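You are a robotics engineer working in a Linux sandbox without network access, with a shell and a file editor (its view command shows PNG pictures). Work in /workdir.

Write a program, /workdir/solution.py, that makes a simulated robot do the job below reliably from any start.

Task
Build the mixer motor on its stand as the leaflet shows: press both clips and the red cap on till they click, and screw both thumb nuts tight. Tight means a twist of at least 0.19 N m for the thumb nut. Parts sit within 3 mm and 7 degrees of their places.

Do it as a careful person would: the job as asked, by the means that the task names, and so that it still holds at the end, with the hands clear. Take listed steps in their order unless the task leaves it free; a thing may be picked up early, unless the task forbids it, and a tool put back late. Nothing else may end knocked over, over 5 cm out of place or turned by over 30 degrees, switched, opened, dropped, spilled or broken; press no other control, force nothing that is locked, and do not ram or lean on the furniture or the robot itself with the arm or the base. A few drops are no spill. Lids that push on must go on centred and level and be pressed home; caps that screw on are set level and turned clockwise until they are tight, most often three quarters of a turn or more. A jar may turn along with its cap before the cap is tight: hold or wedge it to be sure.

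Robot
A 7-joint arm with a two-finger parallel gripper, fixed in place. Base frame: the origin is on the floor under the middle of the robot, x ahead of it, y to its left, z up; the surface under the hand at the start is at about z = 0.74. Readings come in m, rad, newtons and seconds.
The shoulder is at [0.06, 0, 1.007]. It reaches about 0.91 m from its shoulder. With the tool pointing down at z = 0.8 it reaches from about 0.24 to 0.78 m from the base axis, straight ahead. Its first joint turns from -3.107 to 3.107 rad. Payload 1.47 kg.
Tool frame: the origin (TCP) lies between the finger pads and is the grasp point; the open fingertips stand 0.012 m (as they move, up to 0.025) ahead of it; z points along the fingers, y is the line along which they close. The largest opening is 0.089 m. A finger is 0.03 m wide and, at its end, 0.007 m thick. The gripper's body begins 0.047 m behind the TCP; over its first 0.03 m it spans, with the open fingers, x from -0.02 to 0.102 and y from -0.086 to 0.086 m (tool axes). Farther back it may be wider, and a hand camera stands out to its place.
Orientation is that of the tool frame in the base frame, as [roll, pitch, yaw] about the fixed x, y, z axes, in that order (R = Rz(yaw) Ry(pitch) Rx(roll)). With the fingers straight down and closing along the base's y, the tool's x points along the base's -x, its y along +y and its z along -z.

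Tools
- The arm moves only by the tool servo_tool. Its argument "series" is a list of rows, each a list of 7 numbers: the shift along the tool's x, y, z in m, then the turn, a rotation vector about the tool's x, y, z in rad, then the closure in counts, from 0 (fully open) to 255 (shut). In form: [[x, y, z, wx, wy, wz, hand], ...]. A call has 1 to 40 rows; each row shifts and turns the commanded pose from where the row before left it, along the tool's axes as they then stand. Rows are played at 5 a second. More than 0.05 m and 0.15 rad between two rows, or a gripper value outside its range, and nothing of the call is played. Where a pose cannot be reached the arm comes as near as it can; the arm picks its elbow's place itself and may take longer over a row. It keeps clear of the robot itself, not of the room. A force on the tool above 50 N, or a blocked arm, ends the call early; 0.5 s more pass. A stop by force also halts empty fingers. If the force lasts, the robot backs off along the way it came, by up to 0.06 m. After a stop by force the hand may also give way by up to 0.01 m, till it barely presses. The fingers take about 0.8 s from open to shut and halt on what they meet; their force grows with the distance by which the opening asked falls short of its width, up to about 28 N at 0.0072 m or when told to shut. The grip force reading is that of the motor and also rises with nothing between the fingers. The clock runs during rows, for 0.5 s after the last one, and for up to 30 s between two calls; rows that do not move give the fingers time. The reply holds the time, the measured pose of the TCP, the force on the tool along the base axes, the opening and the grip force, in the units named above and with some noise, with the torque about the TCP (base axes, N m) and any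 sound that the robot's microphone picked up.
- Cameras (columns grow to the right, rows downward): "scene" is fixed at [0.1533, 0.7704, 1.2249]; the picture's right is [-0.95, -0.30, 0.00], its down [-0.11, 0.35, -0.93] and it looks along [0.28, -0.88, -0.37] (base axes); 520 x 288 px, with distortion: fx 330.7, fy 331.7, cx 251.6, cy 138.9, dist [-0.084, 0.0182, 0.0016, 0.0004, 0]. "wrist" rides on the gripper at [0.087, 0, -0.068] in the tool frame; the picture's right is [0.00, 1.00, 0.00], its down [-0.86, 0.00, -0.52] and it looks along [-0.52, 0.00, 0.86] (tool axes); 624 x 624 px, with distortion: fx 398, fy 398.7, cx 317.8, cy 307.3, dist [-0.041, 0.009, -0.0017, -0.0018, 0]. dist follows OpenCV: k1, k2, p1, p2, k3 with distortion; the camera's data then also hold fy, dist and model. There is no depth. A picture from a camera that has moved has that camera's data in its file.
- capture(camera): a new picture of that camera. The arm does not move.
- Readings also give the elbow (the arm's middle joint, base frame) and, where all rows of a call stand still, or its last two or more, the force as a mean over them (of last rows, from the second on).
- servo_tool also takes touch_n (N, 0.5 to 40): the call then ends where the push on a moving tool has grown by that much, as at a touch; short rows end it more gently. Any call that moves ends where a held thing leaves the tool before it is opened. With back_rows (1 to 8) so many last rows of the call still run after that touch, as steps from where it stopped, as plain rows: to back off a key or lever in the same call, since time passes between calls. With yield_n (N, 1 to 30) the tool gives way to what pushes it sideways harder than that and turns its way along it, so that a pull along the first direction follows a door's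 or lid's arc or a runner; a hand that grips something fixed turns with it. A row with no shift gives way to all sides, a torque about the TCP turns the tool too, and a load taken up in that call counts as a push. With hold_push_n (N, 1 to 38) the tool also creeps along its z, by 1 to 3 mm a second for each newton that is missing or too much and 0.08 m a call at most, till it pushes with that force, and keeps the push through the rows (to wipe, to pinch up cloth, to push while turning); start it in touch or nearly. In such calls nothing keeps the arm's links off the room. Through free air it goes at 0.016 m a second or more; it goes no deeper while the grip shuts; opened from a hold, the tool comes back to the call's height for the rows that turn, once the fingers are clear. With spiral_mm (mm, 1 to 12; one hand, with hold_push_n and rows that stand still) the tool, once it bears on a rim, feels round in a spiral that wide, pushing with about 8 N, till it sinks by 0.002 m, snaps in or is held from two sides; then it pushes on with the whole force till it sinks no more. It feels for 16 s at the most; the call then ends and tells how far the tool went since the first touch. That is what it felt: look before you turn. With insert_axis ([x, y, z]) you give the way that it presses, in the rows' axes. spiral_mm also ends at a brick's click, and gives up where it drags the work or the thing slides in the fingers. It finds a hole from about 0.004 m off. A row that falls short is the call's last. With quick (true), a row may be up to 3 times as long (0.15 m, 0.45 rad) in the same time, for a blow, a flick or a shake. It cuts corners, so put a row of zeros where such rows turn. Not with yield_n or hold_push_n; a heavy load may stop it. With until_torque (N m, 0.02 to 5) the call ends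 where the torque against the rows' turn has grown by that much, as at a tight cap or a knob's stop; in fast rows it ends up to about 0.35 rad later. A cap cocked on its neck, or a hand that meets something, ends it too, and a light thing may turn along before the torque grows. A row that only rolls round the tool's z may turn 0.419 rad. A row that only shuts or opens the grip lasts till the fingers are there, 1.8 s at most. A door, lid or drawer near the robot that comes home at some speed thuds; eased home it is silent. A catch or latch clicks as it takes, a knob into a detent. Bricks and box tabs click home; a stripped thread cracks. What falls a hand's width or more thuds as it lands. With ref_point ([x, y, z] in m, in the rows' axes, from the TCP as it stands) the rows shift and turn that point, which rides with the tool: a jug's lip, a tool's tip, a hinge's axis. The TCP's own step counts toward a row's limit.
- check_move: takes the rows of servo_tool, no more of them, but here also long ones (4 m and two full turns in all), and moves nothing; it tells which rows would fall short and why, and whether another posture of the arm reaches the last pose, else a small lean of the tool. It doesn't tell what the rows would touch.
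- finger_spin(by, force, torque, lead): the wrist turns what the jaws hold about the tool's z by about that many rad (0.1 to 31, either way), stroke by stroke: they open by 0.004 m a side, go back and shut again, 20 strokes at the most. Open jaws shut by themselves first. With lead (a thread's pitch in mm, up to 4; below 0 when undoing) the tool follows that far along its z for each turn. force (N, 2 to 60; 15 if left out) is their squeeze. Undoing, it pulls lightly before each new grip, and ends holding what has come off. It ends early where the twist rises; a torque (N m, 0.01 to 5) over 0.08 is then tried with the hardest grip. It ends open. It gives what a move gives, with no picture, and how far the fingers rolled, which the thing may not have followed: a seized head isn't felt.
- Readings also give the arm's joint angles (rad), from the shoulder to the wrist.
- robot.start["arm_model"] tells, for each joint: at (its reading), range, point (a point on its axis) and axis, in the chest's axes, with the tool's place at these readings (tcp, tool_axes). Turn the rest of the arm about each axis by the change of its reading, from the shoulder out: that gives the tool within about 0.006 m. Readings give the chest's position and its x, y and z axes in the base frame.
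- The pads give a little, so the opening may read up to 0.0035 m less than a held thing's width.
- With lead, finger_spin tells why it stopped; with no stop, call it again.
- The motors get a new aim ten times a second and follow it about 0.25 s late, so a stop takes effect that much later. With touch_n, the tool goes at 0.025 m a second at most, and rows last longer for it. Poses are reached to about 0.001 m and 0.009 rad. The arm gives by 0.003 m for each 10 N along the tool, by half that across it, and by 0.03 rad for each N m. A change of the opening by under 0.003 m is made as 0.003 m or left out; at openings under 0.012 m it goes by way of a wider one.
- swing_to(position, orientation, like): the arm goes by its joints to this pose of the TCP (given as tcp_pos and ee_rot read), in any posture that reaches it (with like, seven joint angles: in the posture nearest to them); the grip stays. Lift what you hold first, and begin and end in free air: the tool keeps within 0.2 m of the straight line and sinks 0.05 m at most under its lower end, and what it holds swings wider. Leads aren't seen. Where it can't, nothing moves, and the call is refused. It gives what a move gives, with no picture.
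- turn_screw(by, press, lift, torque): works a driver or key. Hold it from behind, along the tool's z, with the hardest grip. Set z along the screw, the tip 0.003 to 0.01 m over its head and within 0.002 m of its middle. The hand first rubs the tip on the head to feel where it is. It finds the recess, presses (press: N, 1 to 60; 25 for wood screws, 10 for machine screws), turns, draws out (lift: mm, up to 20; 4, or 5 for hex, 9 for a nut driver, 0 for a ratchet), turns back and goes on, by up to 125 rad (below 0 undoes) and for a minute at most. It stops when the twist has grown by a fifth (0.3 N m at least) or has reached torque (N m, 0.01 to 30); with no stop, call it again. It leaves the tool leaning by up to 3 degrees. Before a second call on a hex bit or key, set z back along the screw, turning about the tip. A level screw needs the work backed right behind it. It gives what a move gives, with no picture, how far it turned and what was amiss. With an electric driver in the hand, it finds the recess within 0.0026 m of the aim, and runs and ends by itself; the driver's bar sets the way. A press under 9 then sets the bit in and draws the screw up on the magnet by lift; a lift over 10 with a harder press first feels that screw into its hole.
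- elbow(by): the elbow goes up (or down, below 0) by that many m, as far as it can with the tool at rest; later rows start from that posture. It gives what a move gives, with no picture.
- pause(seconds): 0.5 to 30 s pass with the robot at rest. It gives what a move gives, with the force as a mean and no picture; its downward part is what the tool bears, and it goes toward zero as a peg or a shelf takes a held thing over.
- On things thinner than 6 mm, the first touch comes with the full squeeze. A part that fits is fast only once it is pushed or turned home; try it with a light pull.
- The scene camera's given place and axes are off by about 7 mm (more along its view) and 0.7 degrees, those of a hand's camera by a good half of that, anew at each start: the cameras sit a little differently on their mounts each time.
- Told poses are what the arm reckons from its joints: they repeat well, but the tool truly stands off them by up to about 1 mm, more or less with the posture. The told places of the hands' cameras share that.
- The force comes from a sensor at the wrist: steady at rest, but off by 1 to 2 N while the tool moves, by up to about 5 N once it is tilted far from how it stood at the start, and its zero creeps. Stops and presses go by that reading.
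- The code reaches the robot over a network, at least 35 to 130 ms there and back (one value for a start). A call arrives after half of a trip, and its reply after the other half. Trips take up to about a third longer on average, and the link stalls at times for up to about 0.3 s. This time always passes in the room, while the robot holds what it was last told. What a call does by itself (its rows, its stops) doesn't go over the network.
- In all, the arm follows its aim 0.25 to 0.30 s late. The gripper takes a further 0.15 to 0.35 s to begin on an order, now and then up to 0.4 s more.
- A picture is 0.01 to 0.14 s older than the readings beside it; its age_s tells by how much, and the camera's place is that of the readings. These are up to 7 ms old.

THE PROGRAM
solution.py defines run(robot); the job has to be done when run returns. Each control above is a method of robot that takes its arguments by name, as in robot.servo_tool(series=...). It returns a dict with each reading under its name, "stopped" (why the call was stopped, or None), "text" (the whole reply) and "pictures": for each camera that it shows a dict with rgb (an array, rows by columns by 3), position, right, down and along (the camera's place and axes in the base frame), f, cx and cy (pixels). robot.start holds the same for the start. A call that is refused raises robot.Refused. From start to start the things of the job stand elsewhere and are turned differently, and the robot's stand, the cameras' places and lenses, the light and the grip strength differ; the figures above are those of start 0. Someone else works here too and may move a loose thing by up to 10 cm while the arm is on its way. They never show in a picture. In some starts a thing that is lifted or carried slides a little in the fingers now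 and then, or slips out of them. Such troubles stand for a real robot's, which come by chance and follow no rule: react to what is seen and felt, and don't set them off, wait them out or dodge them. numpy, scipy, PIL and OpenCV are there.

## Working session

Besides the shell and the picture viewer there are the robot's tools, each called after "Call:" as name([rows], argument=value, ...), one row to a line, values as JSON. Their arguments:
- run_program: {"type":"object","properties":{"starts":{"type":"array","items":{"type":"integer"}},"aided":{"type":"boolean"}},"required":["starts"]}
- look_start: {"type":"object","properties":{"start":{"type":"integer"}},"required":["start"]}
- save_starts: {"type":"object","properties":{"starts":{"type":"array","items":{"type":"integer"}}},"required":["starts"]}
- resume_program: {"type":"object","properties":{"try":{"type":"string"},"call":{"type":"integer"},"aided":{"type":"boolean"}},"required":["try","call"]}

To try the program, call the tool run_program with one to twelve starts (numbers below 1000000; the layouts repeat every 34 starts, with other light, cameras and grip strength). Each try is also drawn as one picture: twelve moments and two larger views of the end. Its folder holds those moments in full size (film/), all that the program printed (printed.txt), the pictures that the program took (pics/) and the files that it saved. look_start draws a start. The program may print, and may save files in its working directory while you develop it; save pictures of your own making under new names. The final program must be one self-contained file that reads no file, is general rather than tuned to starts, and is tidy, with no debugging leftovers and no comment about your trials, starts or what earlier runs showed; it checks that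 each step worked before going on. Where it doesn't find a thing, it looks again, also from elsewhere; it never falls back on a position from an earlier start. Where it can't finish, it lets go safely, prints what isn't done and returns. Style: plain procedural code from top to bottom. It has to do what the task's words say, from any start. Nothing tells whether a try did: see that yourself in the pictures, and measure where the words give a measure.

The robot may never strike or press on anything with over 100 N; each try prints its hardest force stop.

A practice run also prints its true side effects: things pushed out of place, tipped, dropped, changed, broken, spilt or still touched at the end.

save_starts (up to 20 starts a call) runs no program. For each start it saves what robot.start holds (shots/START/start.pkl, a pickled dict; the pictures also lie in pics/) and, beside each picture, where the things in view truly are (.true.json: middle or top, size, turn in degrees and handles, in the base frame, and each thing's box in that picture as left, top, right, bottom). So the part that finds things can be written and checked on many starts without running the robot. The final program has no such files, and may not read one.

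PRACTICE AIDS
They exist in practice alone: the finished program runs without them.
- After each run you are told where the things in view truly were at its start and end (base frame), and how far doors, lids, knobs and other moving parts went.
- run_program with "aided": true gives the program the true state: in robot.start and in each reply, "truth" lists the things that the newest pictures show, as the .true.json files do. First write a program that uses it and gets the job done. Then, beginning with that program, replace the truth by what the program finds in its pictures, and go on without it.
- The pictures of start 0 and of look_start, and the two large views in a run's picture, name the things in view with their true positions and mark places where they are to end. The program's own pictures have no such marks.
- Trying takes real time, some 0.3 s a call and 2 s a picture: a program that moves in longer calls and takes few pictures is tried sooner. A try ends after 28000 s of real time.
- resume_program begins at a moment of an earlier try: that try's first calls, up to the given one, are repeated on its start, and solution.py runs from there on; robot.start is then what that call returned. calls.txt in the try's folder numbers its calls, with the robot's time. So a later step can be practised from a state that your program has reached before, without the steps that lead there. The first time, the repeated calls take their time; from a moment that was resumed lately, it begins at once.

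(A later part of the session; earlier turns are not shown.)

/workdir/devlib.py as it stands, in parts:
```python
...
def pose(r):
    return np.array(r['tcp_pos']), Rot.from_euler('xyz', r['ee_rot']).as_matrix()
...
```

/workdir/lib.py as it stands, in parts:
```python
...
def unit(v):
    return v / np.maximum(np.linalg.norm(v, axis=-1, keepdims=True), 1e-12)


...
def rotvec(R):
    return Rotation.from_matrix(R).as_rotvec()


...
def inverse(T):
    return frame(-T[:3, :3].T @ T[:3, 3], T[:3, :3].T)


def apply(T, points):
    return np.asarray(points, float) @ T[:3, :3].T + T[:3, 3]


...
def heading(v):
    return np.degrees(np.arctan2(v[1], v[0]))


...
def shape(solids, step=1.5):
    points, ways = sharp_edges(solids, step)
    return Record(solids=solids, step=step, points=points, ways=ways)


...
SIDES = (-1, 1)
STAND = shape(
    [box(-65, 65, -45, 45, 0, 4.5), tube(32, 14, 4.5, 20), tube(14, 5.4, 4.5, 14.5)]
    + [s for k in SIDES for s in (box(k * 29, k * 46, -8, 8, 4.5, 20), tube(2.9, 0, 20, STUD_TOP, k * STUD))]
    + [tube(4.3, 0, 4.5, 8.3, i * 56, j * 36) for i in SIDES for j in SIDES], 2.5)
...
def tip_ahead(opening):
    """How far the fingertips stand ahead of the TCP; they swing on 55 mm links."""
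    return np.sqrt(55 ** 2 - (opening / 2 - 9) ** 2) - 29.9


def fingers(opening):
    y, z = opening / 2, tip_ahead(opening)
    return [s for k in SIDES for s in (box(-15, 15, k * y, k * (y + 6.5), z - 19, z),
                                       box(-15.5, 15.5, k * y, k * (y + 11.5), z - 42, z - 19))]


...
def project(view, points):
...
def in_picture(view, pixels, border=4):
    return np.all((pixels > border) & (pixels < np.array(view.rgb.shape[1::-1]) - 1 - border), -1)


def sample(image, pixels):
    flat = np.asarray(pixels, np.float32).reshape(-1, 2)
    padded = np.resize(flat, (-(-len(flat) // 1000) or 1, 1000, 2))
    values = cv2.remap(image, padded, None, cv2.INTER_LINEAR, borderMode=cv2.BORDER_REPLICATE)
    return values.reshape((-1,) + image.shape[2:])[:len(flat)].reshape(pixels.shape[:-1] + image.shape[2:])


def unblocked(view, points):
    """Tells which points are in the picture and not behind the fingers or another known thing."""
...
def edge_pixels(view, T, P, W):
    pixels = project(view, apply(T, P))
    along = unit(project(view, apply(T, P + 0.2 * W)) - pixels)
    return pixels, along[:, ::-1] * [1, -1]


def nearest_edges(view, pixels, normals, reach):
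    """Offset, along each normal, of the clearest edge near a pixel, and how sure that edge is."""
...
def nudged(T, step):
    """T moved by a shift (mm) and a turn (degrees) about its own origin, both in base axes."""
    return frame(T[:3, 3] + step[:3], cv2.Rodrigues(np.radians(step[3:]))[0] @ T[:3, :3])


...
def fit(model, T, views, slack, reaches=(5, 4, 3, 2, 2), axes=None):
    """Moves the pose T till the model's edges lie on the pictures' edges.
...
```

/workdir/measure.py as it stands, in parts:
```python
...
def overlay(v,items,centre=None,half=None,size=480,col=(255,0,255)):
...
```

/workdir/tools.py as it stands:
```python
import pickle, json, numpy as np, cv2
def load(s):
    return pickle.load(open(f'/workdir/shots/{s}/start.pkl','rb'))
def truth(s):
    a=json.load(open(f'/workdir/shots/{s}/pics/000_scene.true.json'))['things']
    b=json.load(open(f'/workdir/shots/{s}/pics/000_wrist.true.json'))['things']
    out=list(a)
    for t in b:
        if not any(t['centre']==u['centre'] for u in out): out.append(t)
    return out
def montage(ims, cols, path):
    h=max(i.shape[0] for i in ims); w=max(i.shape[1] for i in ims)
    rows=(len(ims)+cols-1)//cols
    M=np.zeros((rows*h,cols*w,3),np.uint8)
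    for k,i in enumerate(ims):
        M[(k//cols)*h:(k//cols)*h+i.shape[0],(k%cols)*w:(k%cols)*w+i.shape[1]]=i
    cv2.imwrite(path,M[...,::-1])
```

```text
                                                                                                                                                                                                                                                                                                                                                                                                                                                                                                                                                                                                                                                                                                                                                                                                                                                                                                                                                                                                                                                                                                                                                                                                                                                                                                                                                                                                                                                                                                                                                                                                                                                                                                                                                                                                                                                                                                                                                                                                                                                                                                                                                                                                                                                                                                                                 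                                                                                                                                                                                                                                                                 .

start 31: the program ran to its end; ended at 31 s after 21 calls; force stops 0; side effects: none; picture: runs/009_start31/film.png
truly, at the start (base frame, m): motor bearing middle [0.472, 0.245, 0.744], turned 103.0 degrees; motor bearing middle [0.414, 0.472, 0.753], turned 5.0 degrees; mixer armature middle [0.233, 0.452, 0.81], turned 103.0 degrees; air baffle middle [0.608, 0.145, 0.755], turned 113.0 degrees; wound stator middle [0.752, 0.204, 0.767], turned 46.0 degrees; insulating collar middle [0.718, 0.057, 0.749], turned -65.0 degrees; brush plate middle [0.826, -0.001, 0.746], turned -40.0 degrees; motor brush middle [0.46, 0.6, 0.744], turned 174.0 degrees; copper choke middle [0.607, 0.592, 0.749], turned -56.0 degrees; motor brush middle [0.59, 0.42, 0.748], turned -164.0 degrees; copper choke middle [0.493, 0.317, 0.745], turned -138.0 degrees; bearing bridge middle [0.896, 0.161, 0.757], turned -124.0 degrees; brush clip middle [0.341, 0.349, 0.746], turned -131.0 degrees; thumb nut middle [0.552, 0.231, 0.754], turned 32.0 degrees; brush clip middle [0.393, 0.55, 0.755], turned -176.0 degrees; thumb nut middle [0.363, 0.423, 0.763], turned 122.0 degrees
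truly, at the end (base frame, m): motor bearing middle [0.472, 0.245, 0.744], turned 103.0 degrees; motor bearing middle [0.414, 0.472, 0.753], turned 5.0 degrees; mixer armature middle [0.233, 0.452, 0.81], turned 103.0 degrees; air baffle middle [0.608, 0.145, 0.755], turned 113.0 degrees; wound stator middle [0.752, 0.204, 0.767], turned 46.0 degrees; insulating collar middle [0.718, 0.057, 0.749], turned -65.0 degrees; motor brush middle [0.46, 0.6, 0.744], turned 174.0 degrees; copper choke middle [0.607, 0.592, 0.749], turned -56.0 degrees; motor brush middle [0.59, 0.42, 0.748], turned -164.0 degrees; copper choke middle [0.493, 0.317, 0.745], turned -138.0 degrees; bearing bridge middle [0.896, 0.161, 0.757], turned -124.0 degrees; brush clip middle [0.341, 0.349, 0.746], turned -131.0 degrees; thumb nut middle [0.552, 0.231, 0.754], turned 32.0 degrees; brush clip middle [0.393, 0.55, 0.755], turned -176.0 degrees; thumb nut middle [0.363, 0.423, 0.763], turned 122.0 degrees; bearing cap middle [0.481, 0.633, 0.747], turned -61.0 degrees
                                                                                                                                                                                                                                                                                                                                                                                                                                                                                                                                                                                                                                                                                                                                                                                                                                                                                                                                                                                                                                                                                                                                                                                                                                                                                                                                                                                        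                                                                                                                                                                                                                                                                                                                                                                                                                                                                                                                                                                                                                                                                                                                                                                                                                                                                                                                                                                                                                                                                                                                                                                                                          .

start 32: the program ran to its end; ended at 31 s after 21 calls; force stops 0; side effects: none; picture: runs/009_start32/film.png
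truly, at the start (base frame, m): motor bearing middle [0.262, 0.265, 0.744], turned -81.0 degrees; motor bearing middle [0.408, 0.214, 0.744], turned -83.0 degrees; mixer armature middle [0.359, 0.372, 0.819], turned 112.0 degrees; air baffle middle [0.434, 0.085, 0.755], turned 112.0 degrees; wound stator middle [0.61, 0.17, 0.767], turned -138.0 degrees; insulating collar middle [0.604, 0.034, 0.749], turned 52.0 degrees; brush plate middle [0.702, -0.016, 0.746], turned -71.0 degrees; motor brush middle [0.573, 0.256, 0.748], turned -81.0 degrees; copper choke middle [0.235, 0.494, 0.758], turned 12.0 degrees; motor brush middle [0.243, 0.588, 0.757], turned 12.0 degrees; copper choke middle [0.447, 0.411, 0.745], turned -114.0 degrees; bearing bridge middle [0.81, 0.19, 0.757], turned 108.0 degrees; brush clip middle [0.41, 0.283, 0.746], turned 143.0 degrees; thumb nut middle [0.136, 0.581, 0.754], turned -117.0 degrees; brush clip middle [0.341, 0.205, 0.746], turned 112.0 degrees; thumb nut middle [0.163, 0.503, 0.763], turned -88.0 degrees
truly, at the end (base frame, m): motor bearing middle [0.262, 0.265, 0.744], turned -81.0 degrees; motor bearing middle [0.408, 0.214, 0.744], turned -83.0 degrees; mixer armature middle [0.359, 0.372, 0.819], turned 112.0 degrees; air baffle middle [0.434, 0.085, 0.755], turned 112.0 degrees; wound stator middle [0.61, 0.17, 0.767], turned -138.0 degrees; insulating collar middle [0.604, 0.034, 0.749], turned 52.0 degrees; brush plate middle [0.702, -0.016, 0.746], turned -71.0 degrees; motor brush middle [0.573, 0.256, 0.748], turned -81.0 degrees; copper choke middle [0.447, 0.411, 0.745], turned -114.0 degrees; bearing bridge middle [0.81, 0.19, 0.757], turned 108.0 degrees; brush clip middle [0.41, 0.283, 0.746], turned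 143.0 degrees; thumb nut middle [0.136, 0.581, 0.754], turned -117.0 degrees; brush clip middle [0.341, 0.205, 0.746], turned 112.0 degrees; thumb nut middle [0.163, 0.503, 0.763], turned -88.0 degrees; bearing cap middle [0.117, 0.461, 0.752], turned 13.0 degrees; motor parts board middle [0.283, 0.453, 0.753], turned -45.0 degrees
                                                                                                                                                                                                                                                                                                                                                                                                                                                                                                                                                                                                                                                                                                                                                                                                                                                                                                                                                                                                                                                                                                                                                                                                                                                                                                                                                                                                                                                                                                                                                                                                                                                                                                                                                                                                                                                                                                                                                                                                                                                                                                                                                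                                                                                                                                                                                                                                                                                                                                                                                                                                                  .
```

```bash
cd /workdir
cat m1.py m2.py m3.py m4.py | cut -c1-260; python3 -c "
from tools import *
for t in truth(26)[:3]+truth(26)[9:10]: print(t)
"
```

```text
from measure import *
V=load_views('runs/005_start0/shots.pkl',X0)
def stand(a=65,b=45,t=6,R=29.5,h=22,seat=13.5,floor=16,hole=5.5,ex=45,ey=7,eh=22,s=38,sr=3,top=148,bx=55,by=36,br=4.5,bh=10):
    S=[box(-a,a,-b,b,0,t),tube(R,seat,t,h),tube(seat,hole,t,floor)]
    for k in (-1,1):
        S+=[box(k*27,k*ex,-ey,ey,t,eh),tube(sr,0,eh,top,k*s)]+[tube(br,0,t,bh,k*bx,j*by) for j in (-1,1)]
    return S
import inspect
def defaults(f): return {k:float(v.default) for k,v in inspect.signature(f).parameters.items()}
if __name__=='__main__':
    T=frame([555,-175,740],rot(Z,-90))
    par,T,m=fitparams(stand,defaults(stand),T,V[:11],step=2)
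    montage([overlay(V[i],[(m,T)],size=640) for i in (0,3,9)]+[overlay(V[i],[(m,T)],size=640,centre=project(V[i],apply(T,[0,0,15])),half=65) for i in (2,5,7)],3,'tmp/a.png')
from m1 import *
V1=load_views('runs/006_start1/shots.pkl',X1)
def vs(V,tag): return [v for v in V if v.tag==tag]
def ears(er,eh,z0,z1,w,R,z2=None,s=38):
    S=[]
    for k in (-1,1): S+=[tube(er,eh,z0,z1,k*s),box(k*(R-1),k*(s-er+1),-w,w,z0,z1 if z2 is None else z2)]
    return S
def baffle(R=29.5,r=27,h=30,er=7,eh=3.8,w=4,s=38): return [tube(R,r,0,h)]+ears(er,eh,0,h,w,R,s=s)
def collar(R=29.5,r=26,h=18,er=7,eh=3.8,w=4,s=38): return [tube(R,r,0,h)]+ears(er,eh,0,h,w,R,s=s)
def stator(R=29.5,r=19,z0=7,h=47,er=7,eh=3.8,w=4,s=38): return [tube(R,r,z0,h)]+ears(er,eh,z0,h,w,R,s=s)
def bridge(R=17,seat=14,hole=7,z0=22,floor=26,top=33,er=7,eh=3.8,et=28,w=5.5,a0=22,s=38):
    S=[tube(R,seat,z0,top),tube(seat,hole,z0,floor)]
    for k in (-1,1): S+=[tube(er,eh,0,et,k*s),box(k*(R-2),k*(s-er+2.5),-w,w,a0,et)]
    return S
def nut(R=13,h0=17,r=6,hole=3.2,top=28): return [tube(R,hole,h0,top),tube(r,hole,0,h0)]
def bearing(R=13,a=11.3,b=7,hole=5,h=8): return [tube(R,a,0,h),tube(a,b,0,h-.5),tube(b,hole,0,h)]
def choke(R=5.5,h=18): return [tube(R,0,0,h)]
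def clip(a=9,b=6.5,h=13,t=2,leg=2): return [box(-a,a,-b,b,h-t,h),box(-a,-a+leg,-b,b,0,h-t),box(a-leg,a,-b,b,0,h-t)]
def brush(a=8,b=8.5,h=8): return [box(-a,a,-b,b,0,h)]
def cap(R=20,r=18,h=13,c=11.5): return [tube(R,0,0,c),tube(r,0,c,h)]
def plate(R=29.5,r=12.5,t=3,er=7,eh=3.8,w=4,s=38,cx=21,cr=7.8,ci=6.2,ch=10,tx=8,ty=32.5,y0=13,y1=32,wi=4.7,wo=6.2,wh=12,bt=1.5):
    S=[tube(R,r,0,t)]+ears(er,eh,0,t,w,R,s=s)
    for k in (-1,1):
        S+=[tube(cr,ci,t,ch,k*cx),box(-tx,tx,k*27,k*ty,0,t),box(-wo,-wi,k*y0,k*y1,t,wh),box(wi,wo,k*y0,k*y1,t,wh),box(-wi,wi,k*(y1-bt),k*y1,t,wh)]
    return S
if __name__=='__main__':
  ims=[]
  for fn,views,p,yaw,flip in ((baffle,vs(V,'baffle'),(523,-403,740),84,0),(collar,vs(V,'collar'),(421,-349,740),85,0),(stator,vs(V,'stator'),(424,-182,740),118,0),(bridge,vs(V,'bridge'),(539,-496,740),7,0),(plate,vs(V1,'plate'),(474,5,740),85,0),(nut,vs(V,'nut
    print(fn.__name__,end=' ')
    T=frame(p,rot(Z,yaw)@rot(X,180*flip))
    T,_=fit(shape(fn()),T,views,(3,3,.01,.01,.01,3))
    par,T,m=fitparams(fn,defaults(fn),T,views,reaches=(3,3,2,2,2,2,2,2))
    ims+=[overlay(v,[(m,T)],size=400) for v in (views[1:3] if fn in(bridge,plate,stator) and len(views)>2 else views[:2] if fn in (bridge,cap) else views[1:2])]
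  montage(ims,4,'tmp/a.png')
from m2 import *
def rect(v,o,up,right,x0,x1,y0,y1,k=4):
    xs,ys=np.meshgrid(np.arange(x0,x1,1/k),np.arange(y1,y0,-1/k))
    im=sample(v.rgb,project(v,o+xs[...,None]*right+ys[...,None]*up)).copy()
    for y in range(int(np.ceil(y0/10))*10,y1,10):
        cv2.line(im,(0,int((y1-y)*k)),(im.shape[1],int((y1-y)*k)),(255,255,0) if y%50==0 else (0,255,255),1); cv2.putText(im,str(y),(0,int((y1-y)*k)),0,0.4,(255,0,0),1)
    for x in range(int(np.ceil(x0/10))*10,x1,10):
        cv2.line(im,(int((x-x0)*k),0),(int((x-x0)*k),im.shape[0]),(255,255,0) if x%50==0 else (0,255,255),1)
    return im
def armature(fr=24.5,f0=16,f1=24,cr=17.5,c0=42,c1=78,wr=15,w1=88,mr=11.5,m0=98,m1=120,sr=6.5,s1=128,tr=5,top=139):
    return [tube(5,0,0,f0),tube(fr,0,f0,f1),tube(12,0,f1,c0),tube(cr,0,c0,c1),tube(wr,0,c1,w1),tube(8,0,w1,m0),tube(mr,0,m0,m1),tube(sr,0,m1,s1),tube(tr,0,s1,top)]
if __name__=='__main__':
    A=vs(V1,'arm'); o=np.array([275.5,175,740]); ims=[]
    for v in (A[3],A[1]):
        d=v.pose[:3,3]-o; ims.append(rect(v,o,Z,unit(np.cross(Z,d)),-35,35,-20,150,5))
    G=load_views('runs/006_start0/shots.pkl',X0)
    def tool(v): return frame(np.array(v.read['tcp_pos'])*1e3,Rotation.from_euler('xyz',v.read['ee_rot']).as_matrix())
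    T=tool(G[0]); ims.append(rect(G[0],T[:3,3],-T[:3,2],T[:3,1],-100,100,-40,200,3.5))
    T=tool(G[5]); ims.append(rect(G[5],T[:3,3],-T[:3,2],T[:3,0],-70,120,-40,200,3.5))
    H=max(i.shape[0] for i in ims)
    cv2.imwrite('tmp/a.png',np.hstack([np.pad(i,((0,H-i.shape[0]),(0,0),(0,0))) for i in ims])[...,::-1])
from m3 import *
G=load_views('runs/006_start0/shots.pkl',X0)
NOM=frame([86.6,0,-68.3],Rotation.from_matrix(np.array([[0,1,0],[-0.8557,0,-0.5175],[-0.5175,0,0.8557]]).T).as_matrix())
def tip(w): return -29.9+np.sqrt(55**2-(w/2-9)**2)
def fingers(w,a=15,t=7,pad=1.5,pa=14.5,dz=0,pz=1,step=14,t2=14,a2=15,y0=0):
    z=tip(w)+dz; S=[]; h=w/2+y0
    for k in (-1,1):
        S+=[box(-pa,pa,k*h,k*(h+pad),z-38,z-pz),box(-a,a,k*(h+pad),k*(h+t),z-40,z),box(-a2,a2,k*(h+t),k*(h+t2),z-40,z-step)]
    return S
if __name__=='__main__':
    ims=[]
    for i in (8,11,13,16):
        v=G[i]; v.pose=NOM@inverse(v.told)@v.pose; w=v.read['grip_width']*1e3
        v.rgb=(255*(v.rgb/255.)**0.6).astype(np.uint8)
        for k in ((-1,1) if i<13 else (0,)):
            ims.append(overlay(v,[(shape(fingers(w),1),np.eye(4))],centre=project(v,[0,k*(w/2+3),tip(w)-8]),half=85,size=620))
    montage(ims,3,'tmp/a.png')
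    print([round(v.read['grip_width']*1e3,1) for v in V])
{'name': 'motor bearing', 'centre': [0.366, 0.537, 0.749], 'size': [0.026, 0.026, 0.008], 'yaw': -87.0, 'tilt': 28, 'foot_top_z': [0.737, 0.761], 'box': [140, 201, 151, 209]}
{'name': 'motor bearing', 'centre': [0.419, 0.18, 0.744], 'size': [0.026, 0.026, 0.008], 'yaw': -138.0, 'tilt': 0, 'foot_top_z': [0.74, 0.748], 'box': [261, 175, 270, 182]}
{'name': 'mixer armature', 'centre': [0.489, 0.262, 0.816], 'size': [0.049, 0.049, 0.14], 'yaw': -40.0, 'tilt': 0, 'foot_top_z': [0.746, 0.886], 'box': [227, 130, 242, 172]}
{'name': 'motor brush', 'centre': [0.226, 0.411, 0.757], 'size': [0.008, 0.017, 0.016], 'yaw': -72.0, 'tilt': 0, 'foot_top_z': [0.749, 0.765], 'box': [198, 219, 204, 230]}
```

```bash
cd /workdir && cat > data.py <<'E'
from lib import *; from tools import *; import dev, pickle, glob
NAMES={'motor bearing':'bearing','mixer armature':'armature','air baffle':'baffle','wound stator':'stator','insulating collar':'collar','brush plate':'plate','motor brush':'brush','copper choke':'choke','bearing bridge':'bridge','brush clip':'clip','thumb nut':'nut','bearing cap':'cap'}
def surveys():
    out={}
    for f in sorted(glob.glob('/workdir/runs/*/survey.pkl')): out[int(f.split('start')[1].split('/')[0])]=f
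    return out
def survey(s,f=None):
    st,V=pickle.load(open(f or surveys()[s],'rb')); job=Record(**st); V=[dev.fat(v) for v in V]
    return job,V
def things(s,job):
    out=[]
    for t in truth(s%34):
        if t['name'] in NAMES: out.append(Record(name=NAMES[t['name']],c=apply(job.from_base,np.array(t['centre'])*1000),tilt=t['tilt'],yaw=t['yaw']+heading(job.from_base[:3,0]),z=np.array(t['foot_top_z'])*1000-740))
    return out
def crop(v,c,half,size):
    p=project(v,c); h=half*398/np.linalg.norm(c-v.pose[:3,3]); k=size/(2*h); o=p-h
    return cv2.warpAffine(v.rgb,np.array([[k,0,-k*o[0]],[0,k,-k*o[1]]]),(size,size),flags=cv2.INTER_CUBIC)
def seeing(V,c):
    return sorted([v for v in V if unblocked(v,c[None])[0] and in_picture(v,project(v,c),15)],key=lambda v:np.linalg.norm(v.pose[:3,3]-c))
E
cat > t4.py <<'E'
from data import *
ims=[]
for s in sorted(surveys()):
    job,V=survey(s)
    print(s,job.mount_error[:3,3].round(1),(rotvec(job.mount_error[:3,:3])*1e3).round(1),inverse(job.from_base)[:3,3].round(1),[len(seeing(V,t.c)) for t in things(s,job)])
    for t in things(s,job):
        if t.tilt:
            for v in (seeing(V,t.c)*2)[:2]:
                im=crop(v,t.c,28 if t.name!='armature' else 90,130); cv2.putText(im,f'{s} {t.name[:3]} {t.tilt}',(2,12),0,0.42,(255,0,255),1); ims.append(im)
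montage(ims,10,'tmp/a.png')
E
python3 t4.py
```

```text
0 [-0.7 -2.   0.3] [ 5.8  8.  -1.8] [ 555.3 -175.2  740.7] [1, 2, 1, 5, 6, 4, 4, 2, 1, 4, 2, 4, 3, 7, 3, 8]
1 [-1.6  0.9  1.7] [-7.6  6.3  1.2] [516.1 198.3 740.7] [4, 2, 2, 6, 4, 3, 4, 7, 4, 2, 2, 4, 2, 6, 8, 2]
7 [ 5.  -1.1  2.3] [  2.2 -10.   -2.4] [445.4 338.9 740.7] [5, 6, 2, 4, 7, 2, 3, 7, 8, 3, 2, 6, 5, 3, 2, 5]
10 [-2.1 -4.4 -3.2] [0.4 1.1 4.1] [551.9 232.6 741.6] [4, 4, 5, 6, 6, 3, 4, 2, 6, 3, 2, 4, 2, 7, 7, 7]
11 [ 2.8 -1.  -2.4] [-4.3  7.   2.2] [586.9 197.8 741.4] [7, 6, 2, 5, 7, 2, 3, 6, 3, 7, 7, 2, 4, 7, 3, 4]
15 [ 3.5 -0.9 -0.9] [-6.5  1.2 -3.9] [516.7 198.2 742. ] [4, 7, 5, 5, 5, 3, 4, 4, 7, 6, 7, 6, 1, 4, 2]
16 [1.4 2.1 3.4] [-3.9  2.8 -1.9] [454.1 -75.1 740.6] [7, 7, 6, 4, 6, 4, 3, 6, 4, 1, 3, 3, 5, 4, 6, 1]
21 [3.8 0.7 4.6] [4.7 4.8 7.2] [551.4 233.  741.7] [1, 4, 4, 6, 8, 3, 3, 1, 6, 4, 7, 3, 7, 6, 3]
25 [ 5.   1.7 -9. ] [  0.7   6.8 -10. ] [445.4 338.6 741.7] [6, 7, 1, 5, 4, 2, 6, 7, 3, 2, 1, 3, 6, 7, 7, 6]
26 [ 2.2 -1.9 -3. ] [-0.7 -7.5 10.9] [553.2 233.5 741.6] [1, 7, 6, 5, 7, 5, 3, 2, 3, 3, 2, 4, 2, 7, 6, 2]
30 [5.1 1.  1.5] [-2.4  2.4 -5.7] [516.9 268.3 741.9] [5, 6, 6, 5, 6, 2, 3, 3, 8, 3, 3, 2, 3, 3, 2, 4]
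31 [-0.9 -1.5 -0.6] [-0.7 -1.3 -0.8] [622.  304.8 741.5] [7, 5, 2, 6, 6, 3, 2, 3, 4, 7, 7, 3, 4, 6, 3, 4]
32 [-1.2  2.6 -3.7] [-1.8  8.6  0.6] [480.5 304.  743.3] [5, 5, 4, 3, 5, 2, 3, 7, 3, 4, 6, 2, 6, 2, 6, 3]
```

View /workdir/tmp/a.png

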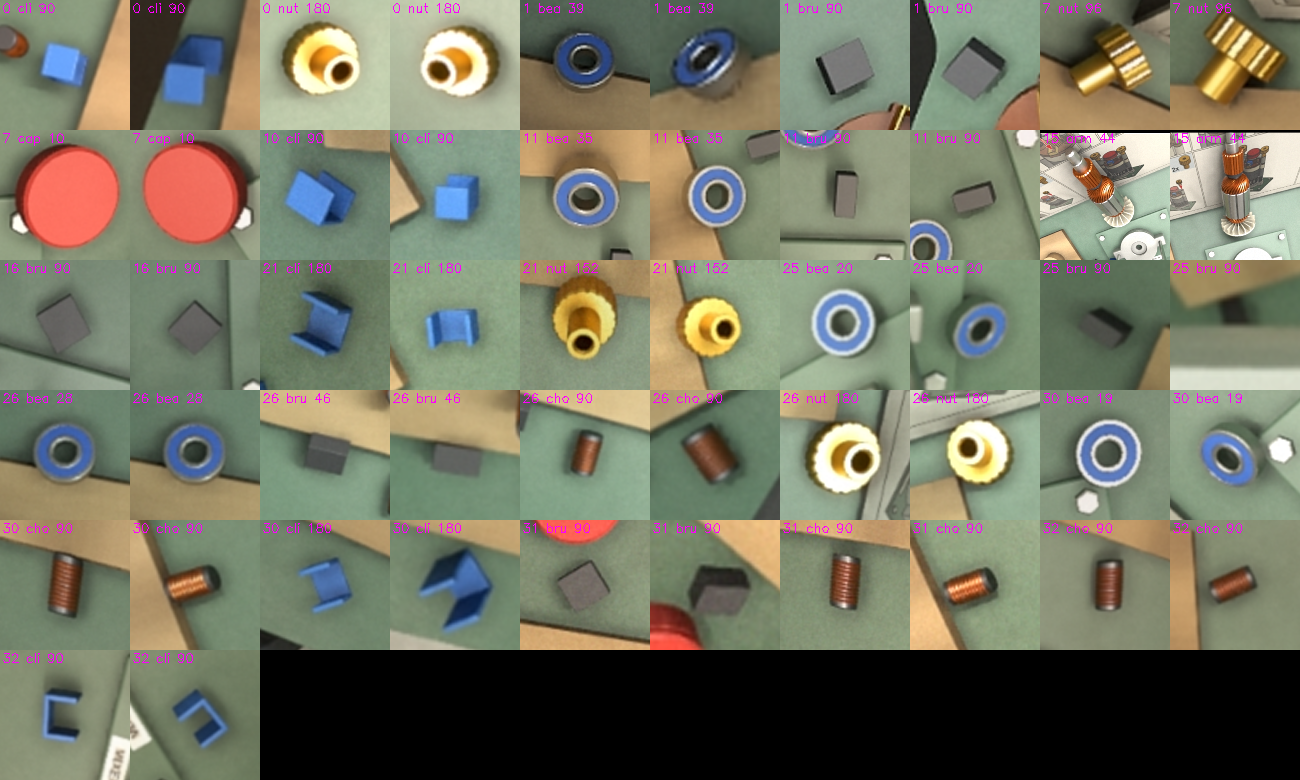

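```bash
cd /workdir && cat > t5.py <<'E'
from data import *
from measure import overlay
job,V=survey(1)
ims=[]
v=V[5]
w=v.opening; print(w)
m=shape(fingers(w),1.0)
rgb=np.median([u.rgb for u in V],0)
v.rgb=(255*(rgb/255.)**0.6).astype(np.uint8); v.blockers=[]
for k in (-1,1):
    ims.append(overlay(v,[(m,v.tool)],centre=project(v,apply(v.tool,[-3,k*(w/2+3),tip_ahead(w)-14])),half=110,size=640))
montage(ims,2,'tmp/a.png')
E
python3 t5.py
```

```text
88.7
```

View /workdir/tmp/a.png

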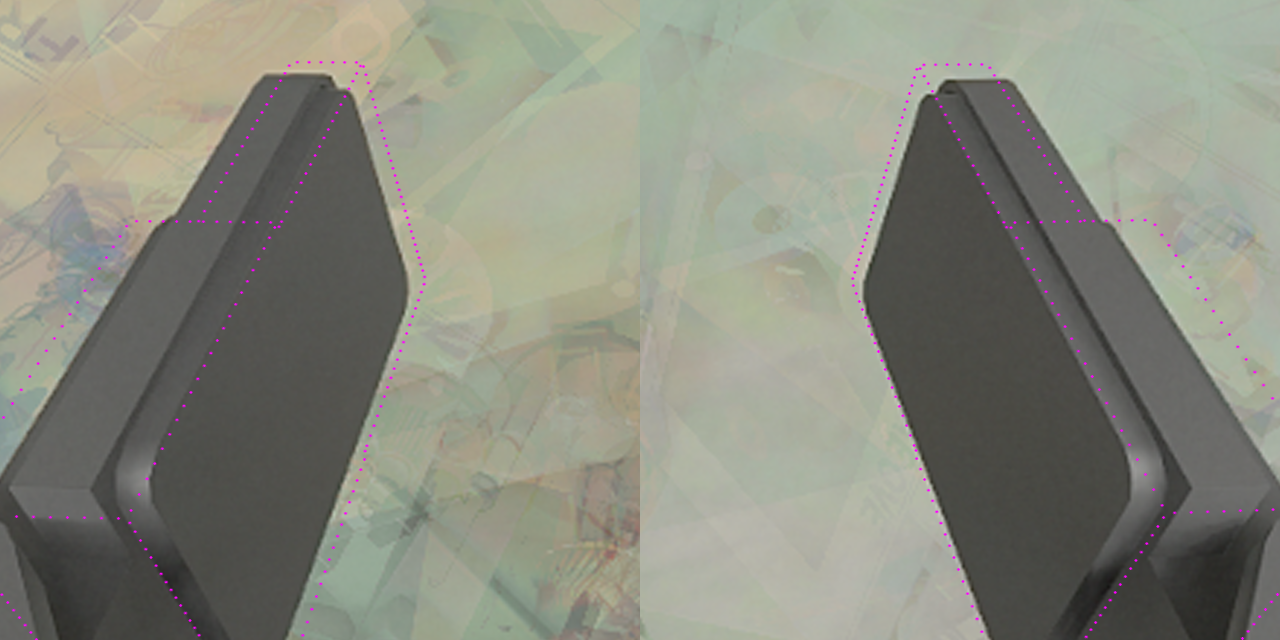

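```bash
cd /workdir && cat > t6.py <<'E'
from data import *
from measure import overlay
def outline(w,xa=15.5,ya=6.8,zb=-0.6,zc=-1.8,xd=-14.3,yc=0.0):
    h,z=w/2,tip_ahead(w); P=[];W=[]
    for k in SIDES:
        for a,b in (((xa,h+ya,z-16),(xa,h+ya,z-2)),((xa,h+3,z+zb),(xa,h+5.5,z+zb)),((-10,h+yc,z+zc),(10,h+yc,z+zc)),((xd,h+yc,z-28),(xd,h+yc,z-6))):
            a,b=np.array(a)*(1,k,1),np.array(b)*(1,k,1); P.append(np.linspace(a,b,12)); W.append(np.tile(unit(b-a),(12,1)))
    return Record(solids=[],step=1,points=np.vstack(P),ways=np.vstack(W))
D={}
for s in sorted(surveys()):
    job,V=survey(s)
    seen=[]
    for v in V:
        if in_picture(v, project(v, (0, 0, 20)), 60):
            T,match=fit(STAND,np.eye(4),[v],(5,5,4,1,1,2),(4,3,2,2))
            if match>0.4: seen.append((v,project(v,apply(T,STAND.points[::12]))))
    f=Record(**vars(V[0])); f.tone=np.median([u.tone for u in V],0); f.blockers=[]; f.pose=job.mount@job.mount_error
    m=outline(f.opening); T=np.eye(4)
    T,match=fit(m,T,[f],(4,4,4,.5,.5,.5),(8,6,5,4,3,3))
    px,n=edge_pixels(f,T,m.points,m.ways); off,sure=nearest_edges(f,px,n,3)
    D[s]=(job,seen,f,px+n*off[:,None],n,sure)
    print(s,len(seen),round(match,2),T[:3,3].round(1),off.reshape(8,12).mean(1).round(1),off.reshape(8,12).std(1).max().round(2),f.opening)
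def res(s,x,par,wf=1.0,wz=0):
    job,seen,f,px,n,sure=D[s]
    E=nudged(np.eye(4),x[:6]); S=nudged(np.eye(4),np.r_[x[6:9],0,0,x[9]]); out=[x[:6]/(4,4,4,.5,.5,.5)*3,[wz*(x[8]+inverse(job.from_base)[2,3]-740)]]
    for v,w in seen:
        v.pose=job.from_base@v.told@E; out.append((project(v,apply(S,STAND.points[::12]))-w).ravel())
    f.pose=job.mount@E
    out.append(wf*sure*((project(f,outline(f.opening,**par).points)-px)*n).sum(1))
    return np.concatenate(out)
keys=['ya','zb','zc','xd','yc']; S=list(D)
r=least_squares(lambda y:np.concatenate([res(s,y[5+10*i:15+10*i],dict(zip(keys,y[:5])),2,5) for i,s in enumerate(S)]),np.r_[6.8,-.6,-1.8,-14.3,0,np.zeros(10*len(S))],loss='soft_l1',max_nfev=15)
par=dict(zip(keys,r.x[:5])); print(par)
for s in S:
    job=D[s][0]; a=least_squares(lambda x:res(s,x,par,0),np.zeros(10),loss='soft_l1').x; b=least_squares(lambda x:res(s,x,par,3),np.zeros(10),loss='soft_l1')
    tcp=lambda x:apply(job.mount@nudged(np.eye(4),x[:6])@inverse(job.mount),[0,0,0])
    print(s,b.x[:3].round(1),np.radians(b.x[3:6]*1e3).round(1),'tcp diff',(tcp(b.x)-tcp(a)).round(1),'stand',apply(inverse(job.from_base),b.x[6:9]).round(1),'rms',b.fun[7:-96].std().round(2),(b.fun[-96:].std()/3).round(2))
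E
python3 t6.py
```

```text
0 6 0.59 [ 1.6 -0.  -2.8] [ 0.3  0.   0.3 -0.9 -0.3 -0.1 -0.5  0.7] 1.72 88.8
1 6 0.54 [ 1.3 -0.4 -3.2] [ 0.3  0.   0.5 -1.2 -0.5 -0.   0.9  1. ] 1.63 88.7
7 6 0.55 [ 1.   0.5 -1.3] [ 0.2 -0.1 -0.  -1.  -0.1  1.2 -0.   0.9] 1.6 88.8
10 6 0.57 [ 1.5  0.4 -3.7] [ 0.2  0.   0.4 -1.1 -0.3 -0.2 -0.9  0.6] 1.36 88.8
11 6 0.57 [ 0.8  0.3 -1. ] [ 0.9  0.5 -0.1 -0.3 -0.2 -2.   0.   1.1] 1.69 88.8
15 6 0.59 [ 1.5 -0.4 -3.5] [ 0.2  0.   0.6 -1.2 -0.3 -0.  -0.7  0.6] 1.59 88.7
16 6 0.54 [ 0.6  0.1 -1. ] [ 0.  -0.5 -0.  -1.4 -0.  -0.6 -0.   0.7] 1.94 88.8
21 6 0.6 [ 0.7 -0.8 -1.1] [ 0.9  0.1 -0.1 -0.9 -0.2  0.9 -0.1  1.1] 0.97 88.9
25 6 0.65 [ 0.5  0.2 -3.1] [ 0.3 -0.   0.4 -0.6 -0.2 -0.1  2.9  0.2] 1.01 88.8
26 6 0.63 [ 2.2  0.2 -2.3] [ 0.3 -0.   0.8 -0.5 -0.3 -0.  -1.5  0.6] 1.49 88.7
30 6 0.55 [ 0.8  1.3 -1.7] [ 1.8 -1.2 -0.  -0.2 -0.4 -0.1 -0.5  0.5] 1.67 88.8
31 6 0.53 [ 0.6 -0.4 -0.9] [ 1.4 -0.6 -0.  -0.2 -1.4 -0.3 -0.   0.3] 1.77 88.9
32 6 0.59 [ 1.2  0.4 -3.4] [ 0.6 -1.5  0.  -0.7 -0.1 -0.3 -0.   0.6] 1.59 88.8
{'ya': np.float64(7.743761394104297), 'zb': np.float64(-1.7274061328504953), 'zc': np.float64(-1.737769358872053), 'xd': np.float64(-15.613006082668996), 'yc': np.float64(0.8387253594725425)}
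0 [-0.6 -1.8  0.8] [ 6.7  7.9 -1.5] tcp diff [-0.3 -0.   0.5] stand [ 555.3 -175.2  740.6] rms 0.32 0.11
1 [-1.2  0.5  2.5] [-7.9  5.3 -0.8] tcp diff [-0.2  0.3  1. ] stand [516.1 198.3 740.2] rms 0.33 0.14
7 [ 4.4 -1.3  2.1] [ 1.5 -8.3 -2.9] tcp diff [ 0.2 -0.4 -0.3] stand [445.4 339.  740.8] rms 0.34 0.42
10 [-2.8 -4.9 -1.8] [-0.   3.3  4.4] tcp diff [-0.2 -0.5  1.6] stand [552.  232.6 740.6] rms 0.38 0.2
11 [ 2.5 -0.9 -2.9] [-4.5  8.   1.5] tcp diff [ 0.2 -0.2 -0.3] stand [586.8 197.8 741.9] rms 0.32 0.44
15 [ 4.1 -1.2  0.2] [-6.4 -0.7 -4.8] tcp diff [-0.4  0.5  1.3] stand [516.7 198.2 741.3] rms 0.37 0.09
16 [1.2 1.7 2.9] [-5.8  3.2 -2.5] tcp diff [ 0.5 -0.  -0.9] stand [454.1 -75.1 741. ] rms 0.34 0.79
21 [5.  0.5 4.3] [3.9 1.1 4.7] tcp diff [ 0.2  0.9 -0.3] stand [551.4 233.  742. ] rms 0.41 0.63
25 [ 5.1  0.5 -8.8] [-2.8  6.8 -9.3] tcp diff [ 0.9 -0.   1.5] stand [445.5 338.6 741.1] rms 0.4 0.46
26 [ 1.9 -0.6 -2.7] [ 3.5 -6.6  9.4] tcp diff [-1.1 -0.2  0.1] stand [553.1 233.5 741.9] rms 0.56 0.12
30 [3.5 1.  1.4] [-2.6  7.7 -7. ] tcp diff [ 0.1 -1.1 -0. ] stand [516.9 268.3 742.2] rms 0.61 0.49
31 [-0.4 -1.3 -1.1] [-0.6 -2.7 -1.6] tcp diff [ 0.1  0.4 -0.2] stand [622.  304.8 741.9] rms 0.34 0.42
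32 [-1.7  1.5 -1.9] [-3.5 10.2  1.2] tcp diff [-0.1 -0.4  2.2] stand [480.5 304.  741.9] rms 0.36 0.34
```

```bash
cd /workdir && cat > t6.py <<'E'
from data import *
def outline(w,xa=15.5,ya=7.7,zc=-1.7,xd=-15.6,yc=0.8):
    h,z=w/2,tip_ahead(w); P=[];W=[]
    for k in SIDES:
        for a,b in (((xa,h+ya,z-15),(xa,h+ya,z-3)),((10,h+yc,z+zc),(-10,h+yc,z+zc)),((xd,h+yc,z-6),(xd,h+yc,z-30))):
            a,b=np.array(a)*(1,k,1),np.array(b)*(1,k,1); P.append(np.linspace(a,b,12)); W.append(np.tile(k*unit(b-a),(12,1)))
    return np.vstack(P),np.vstack(W)
D={}
for s in sorted(surveys()):
    job,V=survey(s)
    seen=[]
    for v in V:
        if in_picture(v, project(v, (0, 0, 20)), 60):
            T,match=fit(STAND,np.eye(4),[v],(5,5,4,1,1,2),(4,3,2,2))
            if match>0.45: seen.append((v,project(v,apply(T,STAND.points[::12]))))
    f=Record(**vars(V[0])); tone=np.mean([u.tone for u in V],(0,3)); f.blockers=[]; f.pose=job.mount@job.mount_error
    px,n=edge_pixels(f,np.eye(4),*outline(f.opening))
    st=np.arange(-12,12,0.25); prof=sample(tone.astype(np.float32),px[:,None]+n[:,None]*st[:,None])
    g=prof[:,4:]-prof[:,:-4]; off=st[2:-2][g.argmax(1)]
    D[s]=(job,seen,f,px+n*off[:,None],n,1)
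    print(s,len(seen),off.reshape(6,12).mean(1).round(1),off.reshape(6,12).std(1).round(1),g.max(1).reshape(6,12).mean(1).round(0))
N=11
def res(s,x,par,wf=1.0,wz=0):
    job,seen,f,px,n,sure=D[s]
    E=nudged(np.eye(4),x[:6]); S=nudged(np.eye(4),np.r_[x[6:9],0,0,x[9]]); out=[x[:6]/(4,4,4,.5,.5,.5)*3,[wz*(x[8]+inverse(job.from_base)[2,3]-740)]]
    for v,w in seen:
        v.pose=job.from_base@v.told@E; out.append((project(v,apply(S,STAND.points[::12]*(1+x[10]/100)))-w).ravel())
    f.pose=job.mount@E
    out.append(wf*sure*((project(f,outline(f.opening,**par)[0])-px)*n).sum(1))
    return np.concatenate(out)
keys=['ya','zc','xd','yc']; S=list(D)
r=least_squares(lambda y:np.concatenate([res(s,y[4+N*i:4+N+N*i],dict(zip(keys,y[:4])),2,5) for i,s in enumerate(S)]),np.r_[7.7,-1.7,-15.6,.8,np.zeros(N*len(S))],loss='soft_l1',max_nfev=15)
par=dict(zip(keys,r.x[:4])); print(par)
for s in S:
    job=D[s][0]; a=least_squares(lambda x:res(s,x,par,0),np.zeros(N),loss='soft_l1').x; b=least_squares(lambda x:res(s,x,par,3),np.zeros(N),loss='soft_l1')
    tcp=lambda x:apply(job.mount@nudged(np.eye(4),x[:6])@inverse(job.mount),[0,0,0])
    print(s,b.x[:3].round(1),np.radians(b.x[3:6]*1e3).round(1),'tcp diff',(tcp(b.x)-tcp(a)).round(1),'stand',apply(inverse(job.from_base),b.x[6:9]).round(1),'rms',b.fun[7:-72].std().round(2),(b.fun[-72:].std()/3).round(2),b.x[10].round(2))
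E
python3 t6.py
```

```text
0 6 [-5.  -3.6 -4.8 -7.2 -3.  -6.7] [4.9 4.8 5.6 3.8 7.2 3.2] [2. 1. 2. 2. 2. 3.]
1 6 [-3.6 -3.3 -3.3 -2.5 -4.4 -4.9] [4.4 4.9 5.6 4.7 5.6 4.5] [2. 2. 3. 3. 4. 3.]
7 6 [-7.5 -3.6 -6.8 -7.1 -4.  -6.3] [3.  4.9 4.5 3.4 4.7 5. ] [3. 1. 2. 2. 2. 2.]
10 6 [-4.  -0.2 -4.1 -5.6 -2.2 -1.7] [5.2 6.3 7.4 5.8 5.3 7.1] [2. 1. 2. 2. 4. 2.]
11 6 [-3.5 -1.1 -5.  -5.4  0.9 -4.2] [4.5 4.  4.2 5.4 3.8 5. ] [3. 1. 3. 2. 2. 3.]
15 6 [ -5.4  -5.8  -5.8 -10.2  -2.5  -4.9] [7.1 5.4 6.8 1.9 7.3 5.6] [2. 3. 3. 3. 1. 2.]
16 6 [-7.6 -1.  -4.3 -6.8 -4.7 -7.3] [3.5 4.8 5.  3.2 3.9 3.7] [3. 1. 1. 3. 2. 1.]
21 6 [-8.4 -3.4 -3.9  2.8 -5.9 -8.6] [2.1 6.1 4.5 4.6 6.5 5.1] [2. 2. 3. 1. 4. 3.]
25 6 [-7.9 -3.  -8.8 -7.6 -3.9 -3.7] [4.8 6.3 2.1 5.3 7.2 6.2] [2. 1. 3. 2. 1. 1.]
26 6 [-2.3 -8.4 -4.8  0.3 -2.9 -1.1] [5.2 1.4 3.6 3.1 5.8 6.7] [1. 3. 2. 1. 2. 1.]
30 6 [-5.1 -7.7 -4.7 -8.  -2.8 -5. ] [4.4 2.5 4.3 3.8 4.8 4. ] [2. 3. 1. 2. 1. 3.]
31 6 [-6.2 -2.5 -5.4 -5.4 -5.2 -5.6] [4.  6.5 4.2 2.8 5.8 5.4] [2. 2. 1. 3. 4. 2.]
32 6 [-2.9 -4.5 -6.6 -4.4 -2.9 -5.9] [4.6 4.9 3.5 3.3 4.4 5. ] [2. 2. 2. 3. 2. 3.]
{'ya': np.float64(9.299463981818546), 'zc': np.float64(1.478656700859248), 'xd': np.float64(-19.65979475161347), 'yc': np.float64(0.7658965703078603)}
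0 [-0.8 -2.3  1. ] [ 4.8  8.5 -2.2] tcp diff [ 0.3 -0.1  0.2] stand [ 555.3 -175.2  740.7] rms 0.25 5.26 -0.46
1 [-1.4 -0.   2.3] [-9.9  5.7  0.9] tcp diff [0.5 0.1 0.4] stand [516.1 198.3 740.4] rms 0.27 5.05 -0.27
7 [ 5.  -1.2  3.5] [  2.8 -10.   -2. ] tcp diff [-0.3  0.1  0.4] stand [445.4 339.  740.2] rms 0.28 4.31 -0.35
10 [-2.4 -4.6 -1.5] [0.8 1.8 5. ] tcp diff [-0.4 -0.2  1.1] stand [551.9 232.6 741. ] rms 0.27 6.36 -0.6
11 [ 2.4 -3.2  1.3] [-8.2  8.4  1.7] tcp diff [ 0.1 -0.2  3.1] stand [586.9 197.8 739.2] rms 0.4 4.77 -0.86
15 [ 3.1  0.5 -0.1] [-2.1  2.5 -3.3] tcp diff [-1.2 -0.4 -0. ] stand [516.6 198.2 742.4] rms 0.45 6.19 -0.51
16 [2.  1.9 4.8] [-3.6  0.7 -2.9] tcp diff [-0.5  0.6  0.6] stand [454.1 -75.1 739.9] rms 0.33 4.17 -0.38
21 [5.1 0.1 4.8] [3.1 0.8 4.2] tcp diff [ 0.5  0.9 -0.5] stand [551.4 233.  741.8] rms 0.41 5.33 -0.32
25 [ 4.9  2.6 -8.5] [ 3.3  7.2 -9.3] tcp diff [-0.5 -0.2  0.2] stand [445.3 338.5 742.1] rms 0.26 5.86 -0.64
26 [ 2.1 -2.4 -4. ] [-3.3 -7.4 11.5] tcp diff [ 1.1 -0.3 -1.5] stand [553.1 233.5 742.5] rms 0.47 5.06 -0.14
30 [4.7 1.6 2. ] [-0.9  3.6 -5.7] tcp diff [-0.  -0.3 -1.6] stand [516.8 268.3 742.7] rms 0.35 4.25 -0.79
31 [-0.5 -1.5 -0.3] [-0.8 -2.5 -1.1] tcp diff [ 0.3  0.4 -0.6] stand [621.9 304.7 741.7] rms 0.26 5.07 -0.45
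32 [-1.5  1.1 -2.4] [-5.2  9.6  0.8] tcp diff [ 0.6 -0.1  1.1] stand [480.5 304.  742.5] rms 0.27 4.35 -0.41
```

```bash
cd /workdir && sed -i 's/np.tile(k\*unit(b-a),(12,1))/np.tile(-k*unit(b-a),(12,1))/' t6.py && python3 t6.py
```

```text
0 6 [ 1.1  1.6 -0.8  1.1  1.3 -0.8] [0.2 0.2 0.2 0.1 0.2 0.2] [31. 31. 32. 33. 46. 44.]
1 6 [ 1.8 -0.1 -1.6 -0.5  1.7  1.1] [0.2 0.2 0.3 0.1 0.3 0.2] [33. 40. 35. 41. 50. 49.]
7 6 [-1.5  1.5  1.4  1.  -1.7 -1. ] [0.2 0.2 0.2 0.7 0.3 0.2] [34. 32. 33. 34. 43. 43.]
10 6 [-0.8  1.4  1.3  2.3 -1.9 -2.2] [0.3 0.2 0.2 0.5 0.2 0.2] [26. 26. 26. 34. 41. 43.]
11 6 [-0.8  1.2  0.9  0.2 -0.1 -0.2] [0.2 0.2 0.2 0.3 0.2 0.2] [34. 39. 34. 36. 45. 50.]
15 6 [ 2.5 -1.  -2.1 -0.8  1.4  0.9] [0.4 0.2 0.2 0.2 0.2 0.1] [36. 37. 31. 39. 43. 44.]
16 6 [-1.5  1.   1.  -1.4  0.3  0.7] [0.3 0.2 0.2 0.3 0.2 0.3] [28. 34. 30. 32. 41. 41.]
21 6 [ 2.2 -2.4 -2.6 -4.2  2.9  3.9] [0.6 0.2 0.3 0.2 0.2 0.4] [30. 34. 30. 32. 39. 40.]
25 6 [-1.8  1.6  1.  -1.1  0.4  0.2] [0.3 0.2 0.1 0.3 0.3 0.2] [27. 31. 32. 29. 31. 34.]
26 6 [ 2.2  3.3 -1.4  3.1  1.3 -2.2] [0.3 0.3 0.3 0.2 0.3 0.2] [25. 30. 35. 38. 39. 42.]
30 6 [-2.5  3.6  3.   3.2 -1.3 -3.5] [0.2 0.2 0.3 0.2 0.2 0.3] [26. 31. 38. 31. 44. 44.]
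31 6 [ 1.2 -0.4 -1.1 -1.4  1.7  1.4] [0.3 0.2 0.3 0.2 0.2 0.2] [29. 29. 38. 33. 51. 54.]
32 6 [-1.8 -2.3  1.1 -0.  -5.1 -1.7] [1.9 0.2 0.2 3.3 0.3 0.2] [24. 27. 30. 29. 36. 39.]
{'ya': np.float64(7.491858943198094), 'zc': np.float64(-1.8240598434004862), 'xd': np.float64(-14.90093128372825), 'yc': np.float64(0.37509109975199717)}
0 [-0.7 -1.   0.5] [ 8.4  8.  -1.8] tcp diff [-0.3 -0.  -0.7] stand [ 555.2 -175.1  741.4] rms 0.27 0.2 -0.44
1 [-1.1  1.3  2.1] [-6.2  4.9  0.1] tcp diff [-0.3  0.4 -0.2] stand [516.  198.3 740.9] rms 0.29 0.2 -0.35
7 [ 4.4 -1.3  2.9] [ 2.  -8.2 -2.5] tcp diff [ 0.  -0.3 -0.1] stand [445.4 339.  740.5] rms 0.29 0.44 -0.27
10 [-2.8 -4.1 -2.2] [1.7 3.2 4.7] tcp diff [-0.3 -0.5  0.3] stand [551.9 232.6 741.5] rms 0.29 0.31 -0.51
11 [ 2.5 -1.1 -2. ] [-4.5  7.9  2. ] tcp diff [ 0.2 -0.2 -0.5] stand [586.8 197.8 741.7] rms 0.23 0.25 -0.48
15 [ 4.1 -0.4 -0.2] [-4.8 -0.5 -5. ] tcp diff [-0.5  0.4  0.1] stand [516.6 198.2 742.2] rms 0.31 0.25 -0.43
16 [1.3 1.6 3.6] [-5.5  3.1 -2.2] tcp diff [ 0.3  0.  -0.5] stand [454.1 -75.1 740.6] rms 0.27 0.3 -0.22
21 [5.  0.2 5.1] [3.5 1.  5.5] tcp diff [ 0.3  0.8 -0.3] stand [551.4 233.  741.7] rms 0.36 0.31 -0.39
25 [ 4.8  1.3 -9. ] [-0.8  7.5 -9.8] tcp diff [ 0.7 -0.2  0. ] stand [445.4 338.6 741.8] rms 0.27 0.3 -0.42
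26 [ 1.9  0.3 -3. ] [ 5.4 -6.7  9.5] tcp diff [-1.1 -0.4 -1.3] stand [553.  233.5 742.8] rms 0.6 0.27 -0.47
30 [4.  1.4 1.7] [-1.5  5.9 -3.1] tcp diff [ 0.2 -0.9 -1.9] stand [516.8 268.2 742.8] rms 0.44 0.21 -0.69
31 [-0.4 -1.4 -0.3] [-0.4 -2.8 -1.3] tcp diff [ 0.2  0.5 -0.6] stand [621.9 304.8 741.8] rms 0.27 0.23 -0.47
32 [-1.7  1.3 -1.1] [-3.7 10.4  1.2] tcp diff [-0.1 -0.3  2.2] stand [480.5 304.  741.8] rms 0.29 1.67 -0.64
```

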